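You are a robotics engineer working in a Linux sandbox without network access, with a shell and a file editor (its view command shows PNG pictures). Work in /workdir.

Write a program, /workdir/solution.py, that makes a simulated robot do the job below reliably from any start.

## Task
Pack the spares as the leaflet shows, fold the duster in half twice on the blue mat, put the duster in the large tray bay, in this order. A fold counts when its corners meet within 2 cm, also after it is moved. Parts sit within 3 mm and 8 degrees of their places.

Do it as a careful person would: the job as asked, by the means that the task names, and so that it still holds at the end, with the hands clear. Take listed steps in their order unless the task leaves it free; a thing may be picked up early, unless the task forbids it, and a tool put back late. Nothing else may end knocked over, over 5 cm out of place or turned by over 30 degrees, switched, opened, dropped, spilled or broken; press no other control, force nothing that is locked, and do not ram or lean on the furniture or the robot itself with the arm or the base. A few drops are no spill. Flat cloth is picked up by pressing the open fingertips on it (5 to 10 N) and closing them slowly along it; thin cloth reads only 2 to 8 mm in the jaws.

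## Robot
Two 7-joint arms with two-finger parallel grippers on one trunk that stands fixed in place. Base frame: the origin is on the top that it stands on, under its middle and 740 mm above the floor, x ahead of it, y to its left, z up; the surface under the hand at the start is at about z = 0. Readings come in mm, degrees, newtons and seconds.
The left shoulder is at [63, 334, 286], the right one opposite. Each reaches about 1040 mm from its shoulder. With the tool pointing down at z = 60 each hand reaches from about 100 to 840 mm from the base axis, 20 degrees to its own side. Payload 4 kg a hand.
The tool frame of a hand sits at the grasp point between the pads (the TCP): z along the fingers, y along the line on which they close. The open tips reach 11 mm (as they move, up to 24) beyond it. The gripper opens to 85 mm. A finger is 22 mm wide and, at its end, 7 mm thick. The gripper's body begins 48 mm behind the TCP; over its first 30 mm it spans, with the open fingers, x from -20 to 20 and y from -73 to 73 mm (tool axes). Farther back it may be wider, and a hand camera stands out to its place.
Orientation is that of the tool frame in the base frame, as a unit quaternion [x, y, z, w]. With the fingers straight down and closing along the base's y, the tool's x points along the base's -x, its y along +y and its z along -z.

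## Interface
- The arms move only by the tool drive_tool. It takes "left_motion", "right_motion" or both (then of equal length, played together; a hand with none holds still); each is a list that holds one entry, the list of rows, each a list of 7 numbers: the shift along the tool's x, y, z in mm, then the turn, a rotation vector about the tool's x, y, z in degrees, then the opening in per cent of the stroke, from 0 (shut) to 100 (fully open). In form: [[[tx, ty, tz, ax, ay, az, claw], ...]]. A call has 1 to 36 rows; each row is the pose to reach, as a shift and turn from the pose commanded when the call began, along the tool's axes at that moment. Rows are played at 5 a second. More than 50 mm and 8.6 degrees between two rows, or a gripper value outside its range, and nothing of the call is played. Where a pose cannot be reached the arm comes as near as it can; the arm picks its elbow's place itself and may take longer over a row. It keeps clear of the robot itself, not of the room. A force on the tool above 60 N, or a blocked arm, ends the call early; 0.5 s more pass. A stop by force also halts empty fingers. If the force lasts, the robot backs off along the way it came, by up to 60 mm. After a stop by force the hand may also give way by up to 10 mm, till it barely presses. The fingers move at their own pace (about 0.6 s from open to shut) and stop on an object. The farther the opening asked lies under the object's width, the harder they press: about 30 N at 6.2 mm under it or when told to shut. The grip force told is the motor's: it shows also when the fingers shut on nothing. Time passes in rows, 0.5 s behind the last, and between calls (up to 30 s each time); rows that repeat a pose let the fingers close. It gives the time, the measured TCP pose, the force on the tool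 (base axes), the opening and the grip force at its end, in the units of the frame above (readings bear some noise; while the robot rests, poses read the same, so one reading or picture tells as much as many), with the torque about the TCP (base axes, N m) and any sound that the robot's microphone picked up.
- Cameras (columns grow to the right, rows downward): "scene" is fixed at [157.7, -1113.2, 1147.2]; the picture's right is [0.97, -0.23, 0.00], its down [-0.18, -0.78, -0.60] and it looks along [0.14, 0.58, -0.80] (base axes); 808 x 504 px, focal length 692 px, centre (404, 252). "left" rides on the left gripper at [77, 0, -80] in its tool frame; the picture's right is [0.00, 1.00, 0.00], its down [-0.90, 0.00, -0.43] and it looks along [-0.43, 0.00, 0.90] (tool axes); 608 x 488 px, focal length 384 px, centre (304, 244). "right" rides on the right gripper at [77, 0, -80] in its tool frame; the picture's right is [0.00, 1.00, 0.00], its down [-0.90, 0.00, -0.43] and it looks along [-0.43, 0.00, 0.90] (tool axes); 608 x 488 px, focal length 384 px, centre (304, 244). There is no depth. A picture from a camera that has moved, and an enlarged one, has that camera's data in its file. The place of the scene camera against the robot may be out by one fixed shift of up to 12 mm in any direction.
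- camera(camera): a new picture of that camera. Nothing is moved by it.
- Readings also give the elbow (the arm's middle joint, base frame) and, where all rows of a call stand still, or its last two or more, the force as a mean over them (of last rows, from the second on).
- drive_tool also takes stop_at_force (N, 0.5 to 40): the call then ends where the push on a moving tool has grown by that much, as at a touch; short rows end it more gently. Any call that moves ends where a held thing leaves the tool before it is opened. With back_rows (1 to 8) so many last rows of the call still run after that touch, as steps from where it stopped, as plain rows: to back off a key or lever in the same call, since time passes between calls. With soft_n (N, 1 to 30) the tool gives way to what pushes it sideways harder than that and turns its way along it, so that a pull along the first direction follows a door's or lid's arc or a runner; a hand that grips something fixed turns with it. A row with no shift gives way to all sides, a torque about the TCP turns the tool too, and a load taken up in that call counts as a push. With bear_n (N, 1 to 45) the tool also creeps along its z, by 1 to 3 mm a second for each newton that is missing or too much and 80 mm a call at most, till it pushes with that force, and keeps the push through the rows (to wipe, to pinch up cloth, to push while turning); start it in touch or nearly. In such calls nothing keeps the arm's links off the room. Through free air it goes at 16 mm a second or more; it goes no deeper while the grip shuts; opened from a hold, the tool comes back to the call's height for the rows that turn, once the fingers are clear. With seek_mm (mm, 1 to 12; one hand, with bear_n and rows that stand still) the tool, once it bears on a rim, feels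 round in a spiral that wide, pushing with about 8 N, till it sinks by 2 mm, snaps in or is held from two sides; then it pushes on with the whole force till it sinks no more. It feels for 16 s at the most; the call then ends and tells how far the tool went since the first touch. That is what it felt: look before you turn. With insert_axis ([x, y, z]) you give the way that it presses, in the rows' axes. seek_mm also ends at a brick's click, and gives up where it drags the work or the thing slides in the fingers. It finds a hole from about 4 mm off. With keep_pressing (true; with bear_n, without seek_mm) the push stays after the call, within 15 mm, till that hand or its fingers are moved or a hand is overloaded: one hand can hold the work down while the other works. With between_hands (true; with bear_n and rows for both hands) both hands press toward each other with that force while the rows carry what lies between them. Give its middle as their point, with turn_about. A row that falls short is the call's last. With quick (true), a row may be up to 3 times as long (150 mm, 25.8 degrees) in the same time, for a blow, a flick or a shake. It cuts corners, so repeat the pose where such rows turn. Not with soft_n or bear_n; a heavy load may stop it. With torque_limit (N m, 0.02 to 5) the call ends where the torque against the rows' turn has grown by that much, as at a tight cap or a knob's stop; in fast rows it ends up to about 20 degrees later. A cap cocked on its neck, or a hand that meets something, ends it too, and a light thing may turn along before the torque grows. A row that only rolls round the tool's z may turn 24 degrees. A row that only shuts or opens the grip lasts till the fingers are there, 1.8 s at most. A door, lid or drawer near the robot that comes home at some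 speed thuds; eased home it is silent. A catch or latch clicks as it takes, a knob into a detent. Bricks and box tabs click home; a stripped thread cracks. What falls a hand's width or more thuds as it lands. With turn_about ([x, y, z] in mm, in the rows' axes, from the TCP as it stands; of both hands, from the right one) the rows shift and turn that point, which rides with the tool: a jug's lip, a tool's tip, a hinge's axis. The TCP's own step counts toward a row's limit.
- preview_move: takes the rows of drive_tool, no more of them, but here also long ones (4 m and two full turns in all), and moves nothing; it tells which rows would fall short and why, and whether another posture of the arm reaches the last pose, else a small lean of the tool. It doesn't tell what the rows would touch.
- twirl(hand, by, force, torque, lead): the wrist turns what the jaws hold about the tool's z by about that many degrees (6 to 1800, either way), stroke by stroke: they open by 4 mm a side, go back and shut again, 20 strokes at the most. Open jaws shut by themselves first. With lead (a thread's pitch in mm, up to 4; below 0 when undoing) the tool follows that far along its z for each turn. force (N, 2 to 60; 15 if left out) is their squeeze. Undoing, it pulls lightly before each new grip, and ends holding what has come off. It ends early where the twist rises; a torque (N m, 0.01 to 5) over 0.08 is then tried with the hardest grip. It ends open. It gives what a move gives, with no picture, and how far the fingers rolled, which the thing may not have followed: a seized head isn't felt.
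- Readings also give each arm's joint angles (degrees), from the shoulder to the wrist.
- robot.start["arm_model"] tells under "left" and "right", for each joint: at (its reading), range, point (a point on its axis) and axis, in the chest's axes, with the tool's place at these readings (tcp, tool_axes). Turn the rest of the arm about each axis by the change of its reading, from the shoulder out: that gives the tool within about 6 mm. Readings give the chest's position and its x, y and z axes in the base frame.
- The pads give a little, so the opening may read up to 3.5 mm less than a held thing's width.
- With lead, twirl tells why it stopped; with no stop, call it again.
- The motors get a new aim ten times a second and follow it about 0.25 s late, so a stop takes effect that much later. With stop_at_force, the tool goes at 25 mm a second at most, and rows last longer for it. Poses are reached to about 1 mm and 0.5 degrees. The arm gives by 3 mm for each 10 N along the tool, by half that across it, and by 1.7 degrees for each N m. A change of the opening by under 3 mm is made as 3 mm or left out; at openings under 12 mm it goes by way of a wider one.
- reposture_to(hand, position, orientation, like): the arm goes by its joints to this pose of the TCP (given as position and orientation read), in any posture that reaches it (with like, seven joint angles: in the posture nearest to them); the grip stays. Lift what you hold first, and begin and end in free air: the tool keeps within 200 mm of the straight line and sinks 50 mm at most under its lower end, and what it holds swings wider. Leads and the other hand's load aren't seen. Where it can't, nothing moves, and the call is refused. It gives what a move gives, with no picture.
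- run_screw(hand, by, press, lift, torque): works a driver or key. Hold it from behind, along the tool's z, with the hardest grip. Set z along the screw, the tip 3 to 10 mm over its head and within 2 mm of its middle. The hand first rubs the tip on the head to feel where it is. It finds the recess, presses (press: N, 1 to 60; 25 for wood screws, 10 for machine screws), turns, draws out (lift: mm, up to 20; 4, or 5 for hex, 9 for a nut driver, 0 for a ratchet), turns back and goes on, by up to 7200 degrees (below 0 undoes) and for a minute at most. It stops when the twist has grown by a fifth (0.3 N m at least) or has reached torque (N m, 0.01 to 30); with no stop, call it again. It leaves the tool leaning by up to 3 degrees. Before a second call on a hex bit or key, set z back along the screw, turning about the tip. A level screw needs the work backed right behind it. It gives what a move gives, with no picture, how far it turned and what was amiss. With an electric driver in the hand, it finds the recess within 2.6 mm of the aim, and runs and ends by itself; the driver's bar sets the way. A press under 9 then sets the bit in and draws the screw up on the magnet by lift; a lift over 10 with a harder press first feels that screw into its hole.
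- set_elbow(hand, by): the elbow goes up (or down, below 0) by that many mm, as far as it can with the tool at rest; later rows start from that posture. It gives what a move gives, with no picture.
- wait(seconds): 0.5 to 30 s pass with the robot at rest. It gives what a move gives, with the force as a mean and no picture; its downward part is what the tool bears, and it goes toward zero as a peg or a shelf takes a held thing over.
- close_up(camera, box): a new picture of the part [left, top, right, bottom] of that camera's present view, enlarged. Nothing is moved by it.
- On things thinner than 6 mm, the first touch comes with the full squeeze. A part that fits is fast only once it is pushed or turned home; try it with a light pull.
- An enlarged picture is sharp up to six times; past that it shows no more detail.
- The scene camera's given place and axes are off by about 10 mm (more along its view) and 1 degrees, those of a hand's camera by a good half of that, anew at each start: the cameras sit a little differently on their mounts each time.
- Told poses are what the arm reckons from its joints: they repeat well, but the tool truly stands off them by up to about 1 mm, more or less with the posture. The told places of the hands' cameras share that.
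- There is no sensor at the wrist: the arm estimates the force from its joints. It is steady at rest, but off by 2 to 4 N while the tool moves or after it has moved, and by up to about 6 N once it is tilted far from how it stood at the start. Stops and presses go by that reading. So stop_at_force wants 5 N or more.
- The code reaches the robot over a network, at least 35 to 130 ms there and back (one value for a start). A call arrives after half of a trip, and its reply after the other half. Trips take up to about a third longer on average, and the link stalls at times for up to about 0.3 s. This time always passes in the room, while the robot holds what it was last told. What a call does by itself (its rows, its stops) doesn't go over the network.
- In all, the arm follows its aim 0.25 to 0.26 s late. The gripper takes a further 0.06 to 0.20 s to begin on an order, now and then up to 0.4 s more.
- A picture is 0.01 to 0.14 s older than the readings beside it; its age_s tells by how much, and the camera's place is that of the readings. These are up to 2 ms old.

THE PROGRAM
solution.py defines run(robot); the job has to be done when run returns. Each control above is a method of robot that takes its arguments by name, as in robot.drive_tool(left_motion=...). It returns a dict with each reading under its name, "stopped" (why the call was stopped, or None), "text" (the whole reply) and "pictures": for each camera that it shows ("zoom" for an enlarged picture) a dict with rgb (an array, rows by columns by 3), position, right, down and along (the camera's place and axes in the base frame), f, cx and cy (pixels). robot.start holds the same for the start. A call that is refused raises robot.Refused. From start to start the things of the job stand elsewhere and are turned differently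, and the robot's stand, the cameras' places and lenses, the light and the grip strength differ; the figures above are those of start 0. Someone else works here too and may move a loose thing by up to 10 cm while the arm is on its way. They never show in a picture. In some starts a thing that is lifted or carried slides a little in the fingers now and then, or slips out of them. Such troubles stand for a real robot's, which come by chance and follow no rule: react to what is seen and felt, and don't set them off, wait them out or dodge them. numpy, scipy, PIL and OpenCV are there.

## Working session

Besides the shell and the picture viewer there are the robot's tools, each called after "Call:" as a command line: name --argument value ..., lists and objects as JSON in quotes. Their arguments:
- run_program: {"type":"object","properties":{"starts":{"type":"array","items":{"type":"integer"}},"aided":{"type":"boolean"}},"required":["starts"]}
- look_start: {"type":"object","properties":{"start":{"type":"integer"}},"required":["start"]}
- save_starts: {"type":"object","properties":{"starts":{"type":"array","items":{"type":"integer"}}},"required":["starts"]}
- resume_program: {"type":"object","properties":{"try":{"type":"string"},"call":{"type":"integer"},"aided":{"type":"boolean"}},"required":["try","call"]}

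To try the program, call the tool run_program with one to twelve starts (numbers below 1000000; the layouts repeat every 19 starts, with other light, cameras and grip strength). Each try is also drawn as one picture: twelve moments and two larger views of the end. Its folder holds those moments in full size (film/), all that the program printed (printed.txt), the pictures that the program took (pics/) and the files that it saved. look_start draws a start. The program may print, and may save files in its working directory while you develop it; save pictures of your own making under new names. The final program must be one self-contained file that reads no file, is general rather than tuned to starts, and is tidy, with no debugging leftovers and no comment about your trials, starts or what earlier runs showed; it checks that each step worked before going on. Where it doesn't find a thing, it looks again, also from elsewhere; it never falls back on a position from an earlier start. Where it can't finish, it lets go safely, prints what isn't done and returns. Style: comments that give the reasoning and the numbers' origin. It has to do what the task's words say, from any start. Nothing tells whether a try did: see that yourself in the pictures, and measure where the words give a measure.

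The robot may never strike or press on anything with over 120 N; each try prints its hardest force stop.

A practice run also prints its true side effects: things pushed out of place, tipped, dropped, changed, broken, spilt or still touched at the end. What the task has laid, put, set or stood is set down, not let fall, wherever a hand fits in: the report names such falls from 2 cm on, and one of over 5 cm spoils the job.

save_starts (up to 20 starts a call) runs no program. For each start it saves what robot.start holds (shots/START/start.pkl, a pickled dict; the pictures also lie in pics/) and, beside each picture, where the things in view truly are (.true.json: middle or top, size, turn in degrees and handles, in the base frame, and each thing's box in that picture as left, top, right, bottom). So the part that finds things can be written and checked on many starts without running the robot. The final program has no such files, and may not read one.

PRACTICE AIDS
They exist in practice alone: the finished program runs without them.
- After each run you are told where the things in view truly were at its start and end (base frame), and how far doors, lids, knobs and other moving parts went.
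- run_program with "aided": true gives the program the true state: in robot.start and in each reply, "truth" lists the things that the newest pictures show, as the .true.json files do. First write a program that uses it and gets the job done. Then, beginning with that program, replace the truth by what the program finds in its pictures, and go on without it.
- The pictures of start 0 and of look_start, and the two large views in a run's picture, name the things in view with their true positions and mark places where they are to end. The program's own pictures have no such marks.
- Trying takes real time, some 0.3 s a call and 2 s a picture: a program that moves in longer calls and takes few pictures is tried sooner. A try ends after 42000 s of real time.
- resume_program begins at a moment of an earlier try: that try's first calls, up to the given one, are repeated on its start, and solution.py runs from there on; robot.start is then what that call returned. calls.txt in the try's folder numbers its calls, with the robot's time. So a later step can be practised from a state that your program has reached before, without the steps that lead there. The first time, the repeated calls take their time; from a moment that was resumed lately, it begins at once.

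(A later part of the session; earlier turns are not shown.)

View /workdir/tmp/m.png

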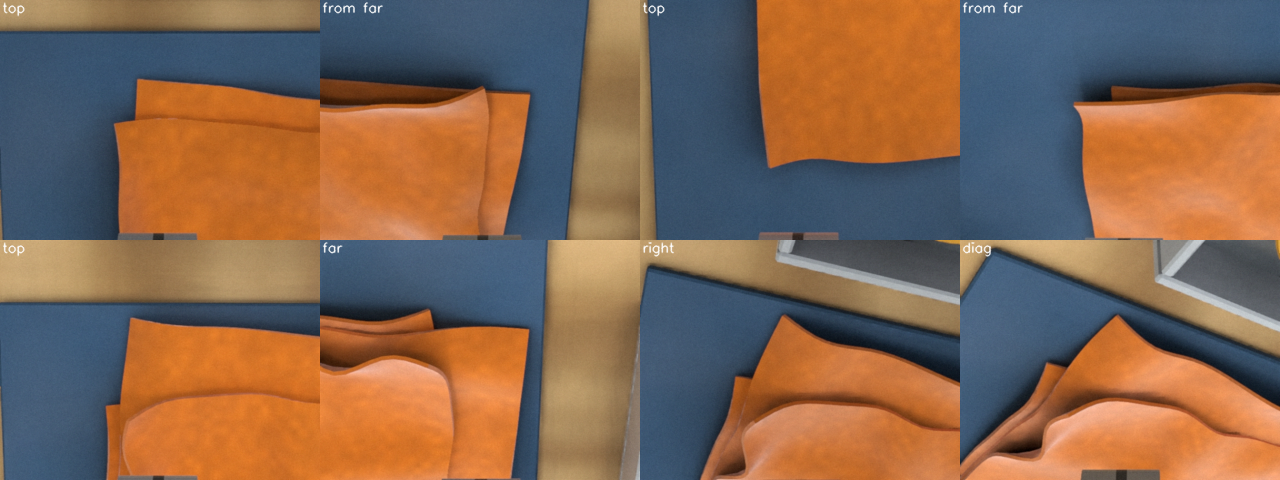

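```bash
cd /workdir; ls dev dev/src; wc dev/src/*.py
```

```text
dev:
__pycache__
base.py
build.sh
cl.py
droptest.py
dv.py
ex.py
lg.sh
main.py
mc.py
mont.py
ov.py
r.sh
replay.py
shots.py
src
t.sh
tiles.py
v0.py

dev/src:
a_head.py
b_see.py
c_move.py
d_bench.py
e_pack.py
f_outline.py
g_fold.py
z_run.py
  118   754  5328 dev/src/a_head.py
  311  2391 18852 dev/src/b_see.py
  178  1044  9132 dev/src/c_move.py
  108   746  6011 dev/src/d_bench.py
  364  2704 21497 dev/src/e_pack.py
  113   833  6545 dev/src/f_outline.py
  447  3279 26065 dev/src/g_fold.py
   10    12   145 dev/src/z_run.py
 1649 11763 93575 total
```

```bash
cd /workdir; cat dev/src/g_fold.py
```

```text
# --------------------------------------------------------------------------- the duster

CLOTH_TOP = MAT_TOP + 2.0
# Mat coordinates that leave room for both hands between the trunk, the right arm's foot, the leaflet and the tray.
RIGHT_HEM, NEAR_HEM, FAR_HEM = 160.0, -65.0, 205.0
LAYER = 0.85    # thickness of the cloth under a pressing finger
PINCH = 45.0    # opening from which flat cloth is gathered
INSET = 18.0    # from a corner to the middle of the fingers that hold it
ABREAST, WIDEST = 195.0, 285.0   # least and greatest distance of the hands side by side


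class Folder:
    """Spreads the duster, folds it and lays it in the bay."""

    def __init__(self, bench):
        self.bench, self.arms, self.mat = bench, bench.arms, bench.mat
        self.yaw = self.mat.yaw + 180   # jaws across the line between the hands, cameras toward the tray
        self.sure = []                  # places known to be the cloth's own corners
        self.used = []                  # places where it was last held
        self.drawn = None               # the way that it was last drawn over the mat

    # ---- looking

    def view_of(self, hand, place, height):
        """The outline from right above `place`. The camera is tipped so that it shows above the fingers."""
        pose = Pose.looking(at_height(place, 0) - self.mat.u * height * np.tan(np.radians(13)),
                            height / np.cos(np.radians(13)), self.yaw, 13)
        return Outline(self.bench.look(hand, pose), CLOTH_TOP)

    def survey(self, height=540.0, place=None):
        """The whole outline, wherever the duster has got to."""
        mat = self.mat
        place = mat(0, 70) if place is None else place
        self.bench.park("right")
        for hand, place in (("left", place), ("left", mat(-120, 120)), ("right", mat(300, 0)), ("left", mat(20, 250))):
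            if hand == "right":
                self.bench.park("left")
            outline = self.view_of(hand, place, height)
            if outline.area and not outline.whole and np.hypot(*(outline.middle - place)[:2]) > 40:
                outline = self.view_of(hand, outline.middle, 560)
            if outline.area:
                return outline
            self.bench.park(hand)
        raise Trouble("the duster was not found")

    # ---- taking hold

    def reach(self, hand, tips, yaw, gap=0.0, way=None):
        """The pose with the fingertips at `tips`, leaning toward `way` as much as the arm needs. By
        default that is along the fingers' width, so that both of them touch."""
        if way is None:
            way = heading(yaw) * np.sign(heading(yaw) @ (SHOULDER[hand] - tips))
        pose = Pose.of_tips(tips, yaw, 0 * UP, gap)
        for _ in range(3):
            pose = Pose.of_tips(tips, yaw, Pose(pose.place, yaw).eased(hand, way).lean, gap)
        return pose

    def strain(self, hand, grip):
        """How awkward a grip is, from 0 on; infinite if the hand would be too near the tray or the leaflet."""
        u, v = self.mat.local(grip.place)
        lean = np.linalg.norm(grip.lean)
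        clear = u < 188 and v < (220 if u > -20 else 300) and lean < 36 and np.hypot(*grip.place[:2]) > 80
        return lean / 100 + max(abs(grip.yaw - 110) - 60, 0) / 200 if clear else np.inf

    def corner_grip(self, hand, outline, corner, toward):
        """Jaws across the hem that runs from this corner toward the other hand, the outer finger off the cloth."""
        hem = unit(sum(corner.edges)) if corner.angle < 60 else max(corner.edges, key=lambda edge: edge @ toward)
        hem = hem if hem @ toward > 0.7 else toward
        frame = Frame(corner.place, bearing(hem))
        along, across = frame.local(outline.points).T
        under = across[(abs(along - INSET) < 8) & (abs(across) < 45)]
        side = np.sign(frame.v @ (outline.middle - corner.place))
        # 6 mm inside the hem; a tip that is narrower than the jaws is taken by its middle.
        if len(under) == 0:
            offset = 0.0
        elif np.ptp(under) > 6 and (abs(along - INSET)[abs(across) < 45] < 2).sum() > 5 and np.ptp(under) < 34:
            offset = (under.max() + under.min()) / 2
        else:
            offset = side * (np.percentile(side * under, 15) + 6)
        yaw = bearing(hem if hand == "left" else -hem) + 180
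        return self.reach(hand, frame(INSET, offset, CLOTH_TOP), 135 + wrap(yaw - 135), PINCH)

    def holding(self, *hands):
        return all(self.arms.width(hand) > 1.0 for hand in hands)   # empty jaws read 0

    def pinch(self, grips):
        """Press the open fingertips on the cloth and shut them slowly."""
        arms = self.arms
        if not arms.go(**{hand: grip.shifted(85 * UP) for hand, grip in grips.items()}):
            return False
        arms.go(15.0, **{hand: grip.shifted(18 * UP) for hand, grip in grips.items()})
        for hand in grips:
            for _ in range(2):
                if arms.force(hand)[2] < 3.5:
                    arms.touch(hand, arms.aim[hand].place[2] - grips[hand].place[2] + 9)
        for _ in range(3):   # cloth that slides from under a finger ends the call, as if it had been dropped
            wide = max(arms.width(hand) for hand in grips)
            if wide < 13 or arms.play({hand: [arms.aim[hand].but(gap=gap) for gap in closing(wide)] for hand in grips}, bear_n=7):
                break
        log("  pinched", *[(h[0], round(arms.measured(h).place[2]), arms.width(h)) for h in grips])
        return self.holding(*grips)

    def let_go(self, *hands, gap=36.0):
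        self.arms.jaws(3, **{hand: gap for hand in hands})
        self.arms.lift(130, *hands, step=15.0)

    def ready(self):
        """Poses from which the hands can get to any grips side by side."""
        return {"left": Pose(self.mat(-80, 100, 220), self.yaw), "right": Pose(self.mat(160, 100, 220), self.yaw)}

    def abreast(self, us, path):
        """Poses that take the fingertips of the hands, each at its u, along a path of (v, z)."""
        return {hand: [self.reach(hand, self.mat(u, v, z), self.yaw, way=-self.mat.v) for v, z in path] for hand, u in us.items()}

    def track(self, us, path, step=20.0):
        return self.arms.go(step, -self.mat.v, **self.abreast(us, path))

    def raising(self, grips, us, z):
        """Poses from two grips up to the height z over the mat's middle. The hands swing round each
        other, since on straight lines they could come too close."""
        starts = {hand: grip.shifted(60 * UP).but(gap=0.0) for hand, grip in grips.items()}
        ends = self.abreast(us, [(100, z)])
        rows = {hand: [starts[hand]] for hand in HANDS}
        for t in (0.25, 0.5, 0.75, 1.0):
            left, right = (starts[hand].toward(ends[hand][0], t) for hand in HANDS)
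            line = right.place - left.place
            apart = unit(line) * max(us["right"] - us["left"] - np.linalg.norm(line), 0) / 2
            rows["left"].append(left.shifted(-apart).eased("left"))
            rows["right"].append(right.shifted(apart).eased("right"))
        return rows

    @staticmethod
    def stations(grips, beyond):
        """The hands' u that keep their distance, with `beyond` mm of cloth outside the right one."""
        span = min(np.hypot(*(grips["right"].place - grips["left"].place)[:2]), WIDEST)
        return {"left": RIGHT_HEM - beyond - span, "right": RIGHT_HEM - beyond}

    # ---- spreading

    def rate(self, corner):
        def among(places):
            return any(np.hypot(*(corner.place - p)[:2]) < 35 for p in places)
        return corner.clean + 0.2 * (corner.angle < 100) + 0.4 * among(self.sure) - 0.3 * among(self.used)

    def best_pair(self, outline):
        """The two places most likely to be the ends of one hem, and the grips for them; None if there are none."""
        plans = []
        for left, right in outline.pairs():
            span = np.linalg.norm(right.place - left.place)
            toward = unit(right.place - left.place)
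            # The arms can cross only a little. Two doubled corners would just keep the folds between them.
            if span > ABREAST + 2 * INSET and toward[1] < 0.5 and max(left.clean, right.clean) > 0.55:
                grips = {"left": self.corner_grip("left", outline, left, toward),
                         "right": self.corner_grip("right", outline, right, -toward)}
                merit = self.rate(left) + self.rate(right) - sum(self.strain(*g) for g in grips.items())
                merit += (span < DUSTER + 15) * (0.3 + 0.5 * outline.straight(left.place, right.place))
                plans.append((merit, (left, right), grips))
        for merit, pair, grips in sorted((p for p in plans if p[0] > -np.inf), key=lambda plan: -plan[0])[:8]:
            up = self.raising(grips, self.stations(grips, INSET + pair[1].short), 290)
            if self.arms.can({hand: [self.ready()[hand], grip.shifted(85 * UP), grip] + up[hand] for hand, grip in grips.items()}):
                log(" pair", merit, *[c.clean for c in pair], *[c.short for c in pair], *[self.mat.local(g.place) for g in grips.values()],
                    *[round(g.yaw) for g in grips.values()], np.linalg.norm(grips["right"].lean))
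                return pair, grips
            log(" cannot", merit, *[self.mat.local(g.place) for g in grips.values()])
        return None

    def lay_out(self, beyond, onward, stretch):
        """Hang the duster from both hands and lay it out toward the far (1) or near (-1) side of the mat."""
        mat, arms = self.mat, self.arms
        us = self.stations(arms.aim, beyond)
        arms.go(25.0, **self.raising(arms.aim, us, 290))
        room = us["left"] - (us["right"] - WIDEST)
        if stretch and room > 15 and self.holding(*HANDS):
            # A stop at 5 N comes some 15 mm after the cloth is taut, as the arms give.
            arms.go(5.0, left=arms.aim["left"].shifted(-room * mat.u), stop_at_force=5)
            us["left"] = min(us["left"], mat.local(arms.aim["left"].place)[0] + 15)
            log("  taut", us["right"] - us["left"], arms.now["stopped"] and "stop", arms.force("left") @ mat.u)
        first, last = (NEAR_HEM - 10, FAR_HEM - 15) if onward > 0 else (FAR_HEM, NEAR_HEM + 15)
        self.track(us, [(first, 290), (first, 262)], 25.0)
        # If a hand loses the cloth the call ends; the other still has to lay it down.
        for _ in HANDS:
            if self.track(us, [(last - 70 * onward, 70), (last, 12)], 15.0):
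                break
        log("  held", arms.width("left"), arms.width("right"))
        self.let_go(*HANDS)
        self.used = [mat(us["left"] - INSET, last + 15 * onward), mat(RIGHT_HEM, last + 15 * onward)]
        self.drawn = onward * mat.v

    def hang_out(self, outline, pair, grips):
        left, right = (corner.place for corner in pair)
        # It leaves the jaws cleanly only if it trails on the side where it lay when they took it. That
        # matters once it is nearly flat; till then it is laid outward, where its next corners are best reached.
        beyond = np.cross(right - left, outline.middle - left)[2] > 0
        onward = -1 if beyond and outline.area > 0.7 * DUSTER ** 2 and min(c.clean for c in pair) > 0.6 else 1
        self.arms.go(**self.ready())
        self.sure, self.used = [], [left, right]
        if self.pinch(grips):
            self.lay_out(INSET + pair[1].short, onward, stretch=not outline.straight(left, right))
        else:
            self.let_go(*HANDS)

    def drag_out(self, outline):
        """Begin afresh: hang the duster from one hand by its top layer and draw it out along the mat. What
        trails farthest is a corner. Hung from that as well, it shows the next corner along a hem."""
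        mat, arms = self.mat, self.arms
        plans = []
        for corner in outline.corners():
            inward = unit(sum(corner.edges))
            for hand in HANDS:
                grip = self.reach(hand, corner.place + 40 * inward, 135 + wrap(bearing(inward) - 45, 180), PINCH)
                plans.append((self.rate(corner) - self.strain(hand, grip) - (hand == "right"), hand, grip, corner))
        for _, hand, grip, corner in sorted(plans, key=lambda plan: -plan[0]):
            self.bench.park("left" if hand == "right" else "right")
            if arms.can({hand: [grip.shifted(85 * UP), grip]}):
                break
        log(" drag", hand, mat.local(grip.place), grip.yaw)
        self.sure, self.used = [], [corner.place]
        if self.pinch({hand: grip}):
            start, end = (mat(150, 40, 400), mat(-140, 180, 40)) if hand == "left" else (mat(-90, 130, 400), mat(150, 110, 40))
            arms.lift(250, hand, step=25.0)
            arms.go(25.0, **{hand: Pose(start, self.yaw)})
            arms.go(20.0, **{hand: Pose(end, self.yaw)})
            self.used, self.drawn = [], unit(at_height(end - start, 0))
            if hand == "left" and self.holding(hand):
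                outline = self.view_tail()
                tail = min(outline.corners() if outline.area else [], key=lambda c: c.place @ self.drawn, default=None)
                if tail is not None:
                    grip = self.corner_grip("right", outline, tail, unit(at_height(end - tail.place, 0)))
                    log(" tail", mat.local(grip.place), grip.yaw, np.linalg.norm(grip.lean))
                    if self.strain("right", grip) < np.inf and arms.can({"right": [grip.shifted(85 * UP), grip]}):
                        if self.pinch({"right": grip}):
                            self.lay_out(INSET, 1, stretch=True)
                            self.sure = self.used[1:]
                            return
                        self.let_go("right")
        self.let_go(hand)

    def view_tail(self):
        return Outline(self.bench.look("right", Pose.looking(self.mat(20, 100), 420, self.yaw, 20)), CLOTH_TOP)

    def lies_flat(self, outline):
        quad = outline.quad(self.mat.yaw)
        short, bulge = outline.misfit(quad)
        log(" flat?", outline.area / DUSTER ** 2, lengths(quad), short, bulge, outline.flat.sum() / outline.area)
        return quad if outline.whole and np.all(abs(lengths(quad) - DUSTER) < 12) and short.max() < 12 and bulge < 14 else None

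    def spread(self):
        """Lay the duster out again and again, each time by its best corners, until it lies flat. Gives its corners."""
        best, stale = 0.0, 0
        for _ in range(ROUNDS):
            outline = self.survey()
            if (quad := self.lies_flat(outline)) is not None:
                return quad
            if self.drawn is not None:   # what trails farthest lies farthest from the hands, and of a square that is a corner
                self.sure.append(outline.points[np.argmin(outline.points @ self.drawn)])
                self.drawn = None
            open_part = outline.area / DUSTER ** 2
            best, stale = (open_part, 0) if open_part > min(best + 0.08, 0.8) else (best, stale + 1)
            if stale < 2 and (plan := self.best_pair(outline)) is not None:
                self.hang_out(outline, *plan)
            else:
                self.drag_out(outline)
                best, stale = 0.0, 0
        raise Trouble("the duster could not be spread flat")

    # ---- smoothing

    def pressing(self, hand, place, yaw, layers, *heights, floor=MAT_TOP):
        """Poses of the shut fingers at these heights over where they would press that many layers flat."""
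        lean = np.linalg.norm(self.reach(hand, at_height(place, floor), yaw, way=-self.mat.v).lean)
        touch = floor + LAYER * layers + 7 * np.sin(np.radians(lean))   # leaning, they touch with an edge
        return [self.reach(hand, at_height(place, touch + z), yaw, way=-self.mat.v) for z in heights]

    def pat(self, hand, yaw, spots, layers, floor=MAT_TOP):
        """Press the shut fingers on each spot with about 10 N, which takes the creases of a grip out. They
        come straight down: the cloth clings to them, so that any stroke would pleat it. False if out of reach."""
        # The last rows are short so as not to strike; 3 mm is what the arm gives at 10 N.
        rows = [pose for spot in spots for pose in self.pressing(hand, spot, yaw, layers, 22, 8, 2, -3, -3, 22, floor=floor)]
        over = rows[0].shifted(50 * UP)
        if not self.arms.can({hand: [over] + rows[3::6]}):
            return False
        self.arms.go(**{hand: over})
        self.arms.go(30.0, -self.mat.v, **{hand: rows})
        self.arms.lift(110, hand)
        return True

    def dress(self, quad, layers, *corners):
        """Pat these corners of the quad flat, from the inside out."""
        for k in corners:
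            along, across = (unit(quad[j] - quad[k]) for j in (k ^ 1, 3 - k))
            spots = [quad[k] + u * along + v * across for v in (33, 19, 5) for u in (29, 9)]
            for hand, other, yaw in (("left", "right", self.yaw), ("left", "right", self.yaw + 180), ("right", "left", self.yaw)):
                self.bench.park(other)
                if self.pat(hand, yaw % 330, spots, layers):
                    break
                log("  no pat", k, hand, yaw)

    def square_up(self, quad):
        """Hanging by opposite corners leaves creases that draw the square askew, and it would fold as much
        askew. Press on both ends of the short diagonal and draw them apart."""
        arms = self.arms
        diagonals = [{"left": quad[2], "right": quad[0]}, {"left": quad[1], "right": quad[3]}]
        ends, other = sorted(diagonals, key=lambda d: np.linalg.norm(d["left"] - d["right"]))
        lack = np.linalg.norm(other["left"] - other["right"]) - np.linalg.norm(ends["left"] - ends["right"])
        log(" askew", lack)
        if lack > 8:
            rows = {}
            for hand, end in ends.items():
                out = unit(end - quad.mean(axis=0))
                rows[hand] = (self.pressing(hand, end - 20 * out, self.yaw, 1, 60, 8, 2, -2, -2)
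                              + self.pressing(hand, end - (20 - P["pull"] * lack) * out, self.yaw, 1, -2, -2, 60))
            arms.go(**self.ready())
            if arms.can(rows):
                arms.go(**{hand: poses[0] for hand, poses in rows.items()})
                arms.go(8.0, -self.mat.v, **rows)
                arms.lift(110, *HANDS)
        return lack > 8

    # ---- folding

    def fold_once(self, quad):
        """Lift it by its midline, so that both halves hang equally long, and lay them toward the near side."""
        left, right = (quad[1] + quad[2]) / 2, (quad[0] + quad[3]) / 2
        along = unit(right - left)
        yaw = 135 + wrap(bearing(along) + 45)
        grips = {"left": self.reach("left", left + 35 * along, yaw, PINCH), "right": self.reach("right", right - 35 * along, yaw, PINCH)}
        self.arms.go(**self.ready())
        if self.pinch(grips):
            us = self.stations(self.arms.aim, 28)
            self.arms.go(15.0, **self.raising(self.arms.aim, us, 166))
            self.track(us, [(205, 166)])
            self.track(us, [(190, 136), (153, 101), (115, 61), (75, 26), (35, 12)], 12.0)
            log("  held", self.arms.width("left"), self.arms.width("right"))
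        self.let_go(*HANDS, gap=34.0)

    def shove(self, hem, inward, yaw, layers, depth):
        """Take all layers at a hem with the right hand and raise them a little; False, with the hand clear, if
        one stayed behind. A pinch would gather only the top layer. Here one finger stands on the cloth, `depth`
        from the hem, and the other on the mat, and that one shoves the hems up to the first. The hand rolls as
        it shuts, so that both stay down on their two levels."""
        arms, step = self.arms, P["step"] * layers
        poses = [Pose.of_tips(at_height(hem, MAT_TOP + step / 2) + (depth - max(gap, 8) / 2) * inward, 135 + wrap(yaw - 135),
                              np.degrees(step / (max(gap, 14) + 7)) * inward, gap) for gap in closing(depth + 8)]
        self.bench.park("left")
        if not arms.can({"right": [poses[0].shifted(60 * UP), poses[0], poses[-1]]}):
            log("  no shove")
            return False
        arms.go(right=poses[0].shifted(60 * UP))
        arms.go(15.0, right=poses[0].shifted(12 * UP))
        arms.touch("right", 21)
        sunk = (arms.aim["right"].place - poses[0].place)[2] * UP
        arms.play({"right": [pose.shifted(sunk) for pose in poses]}, bear_n=12)
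        shut = arms.aim["right"].but(gap=0.0)
        log("  shoved", depth, sunk[2], arms.width("right"))
        arms.go(8.0, right=[shut.shifted(3 * inward + 15 * UP), shut.shifted(15 * inward + 24 * UP)])
        view, bare = self.bench.look("right"), Frame(hem + 9 * inward, bearing(inward))
        behind = view.plan(view.colour("orange"), bare, CLOTH_TOP, 4, 1.0).mean()
        log("  raised", arms.width("right"), behind, snap=view)
        # Jaws that stay wider than the doubled layers are propped open by a kink and grip only that.
        if behind < 0.3 and 1.0 < arms.width("right") < 2 * LAYER * layers + 2:
            return True
        arms.go(8.0, right=[shut.shifted(3 * inward + 15 * UP), shut.shifted(2 * UP)])
        arms.play({"right": [shut.shifted(2 * UP - (gap - 4) / 2 * inward).but(gap=gap) for gap in np.linspace(14, depth, 4)]})
        arms.lift(70, "right", step=15.0)
        self.pat("right", shut.yaw, [hem + d * inward for d in (depth - 10, depth / 2, 7)], layers)
        return False

    def fold_twice(self, outline, quad, attempt):
        """Turn the left end over onto the right one like a page. False if it wasn't got hold of."""
        arms = self.arms
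        # Nearer to the open hems than to the fold, as those are what must meet. Each attempt grips a little differently.
        share, depth = P["grips2"][attempt % 4]
        start, end = (share * far + (1 - share) * near for far, near in ((quad[1], quad[2]), (quad[0], quad[3])))
        along = unit(end - start)
        start = outline.edge(start, along)
        if not self.shove(start, along, bearing(along) + 270, 2, depth):
            return False
        yaw, hinge = arms.aim["right"].yaw, at_height((start + end) / 2, 0)
        radius = (end - start) @ along / 2 - depth + 4
        # Low, so that the fold rolls along: from a high arch the inner layer would fall ahead of the hand.
        # The fingers lean over with the page, so that the hem flops outward when they open.
        arms.go(12.0, right=[Pose.of_tips(hinge - (radius + P["long"] * t) * np.cos(np.pi * t) * along
                                          + (8 + P["z"] * t + P["arc"] * np.sin(np.pi * t)) * UP, yaw, -P["lean"] * t * along, 0.0)
                             for t in np.linspace(0, 1, 9)[2:]])
        log("  held", arms.width("right"), snap=1)
        arms.jaws(2, right=P["open"])
        out = arms.aim["right"].but(lean=-P["lean2"] * along)
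        arms.go(6.0, right=[out.shifted(P["out"] * along + P["up"] * UP), out.shifted((P["out"] + 5) * along + 60 * UP)])
        log("  turned", snap=1)
        across = unit(quad[0] - quad[3])
        self.pat("right", yaw, [quad[0] - u * along - v * across for u in (20, 4) for v in (87, 67, 47, 27, 7)], 4)
        return True

    def put_away(self, outline, quad, attempt):
        """Take it by the hem that has all four corners at its end, so that they can't part, and lay it in the bay."""
        arms, tray = self.arms, self.bench.tray
        along = unit(quad[0] - quad[1])
        inward = np.cross(along, UP)
        aside, depth = P["grips4"][attempt % 4]
        if not self.shove(outline.edge(quad[0] - aside * along, inward), inward, bearing(along) + 180, 4, depth):
            return False
        held = arms.aim["right"].but(lean=0 * UP)
        arms.go(15.0, right=[held.shifted(d * inward + z * UP) for d, z in ((15, 66), (25, 140))])
        log("  hung", arms.width("right"), snap=1)
        v = BAY_CENTRE[1] + (outline.middle - held.place) @ along   # the grip is off the middle
        arms.go(20.0, right=[Pose(tray(u, w, 200), tray.yaw + yaw) for u, w, yaw in ((-70, 10, 135), (-70, v, 90))])
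        arms.go(12.0, -tray.u, right=[Pose(tray(u, v, z), tray.yaw + 90) for u, z in ((-70, 150), (-55, 120), (-15, 75), (77 - depth, 38))])
        log("  held", arms.width("right"), snap=1)
        arms.play({"right": [arms.aim["right"].shifted(tray.u * (gap - 4) / 2).but(gap=gap) for gap in np.linspace(14, depth - 6, 4)]})
        arms.lift(130, "right", step=15.0)
        log("  open", snap=1)
        self.pat("right", tray.yaw + 90, [tray(u, v + w) for u in (35, 50, 65) for w in (0, 5 - aside / 2, 7 - aside)], 4, TRAY_FLOOR)
        return True

    def measure(self, hand, place, height):
        self.bench.park("left" if hand == "right" else "right")
        outline = self.view_of(hand, place, height)
        quad = outline.quad(self.mat.yaw)
        log(" measure", lengths(quad), *outline.misfit(quad), outline.whole, show=True)
        return outline, quad

    def fold_and_stow(self):
        quad = self.spread()
        for _ in range(2):
            if self.square_up(quad):
                quad = self.measure("left", quad.mean(axis=0), 540)[1]
        self.dress(quad, 1, 0, 3, 2, 1)
        self.fold_once(self.measure("left", quad.mean(axis=0), 540)[1])
        self.dress(self.measure("left", self.mat(45, 85), 460)[1], 2, 0, 1)
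        self.finish()

    def finish(self):
        any(self.fold_twice(*self.measure("left", self.mat(45, 85), 460), k) for k in range(4))
        any(self.put_away(*self.measure("left", self.mat(100, 85), 330), k) for k in range(4))
        self.measure("right", self.bench.tray(*BAY_CENTRE), 300)


def closing(wide):
    """Openings for a slow pinch. Under 12 mm each step would go by way of a wider one, so the last stretch is one step."""
    return [wide, wide, wide, *np.arange(wide - 4, 12.5, -4), 0, 0, 0]


ROUNDS = 7
P = dict(long=2, arc=30, z=10, lean=35, lean2=20, open=16.0, out=22, up=6, step=1.05, pull=0.4,
         grips2=((0.6, 32), (0.5, 38), (0.68, 44), (0.55, 29)), grips4=((48, 38), (62, 46), (40, 52), (55, 32)))
```

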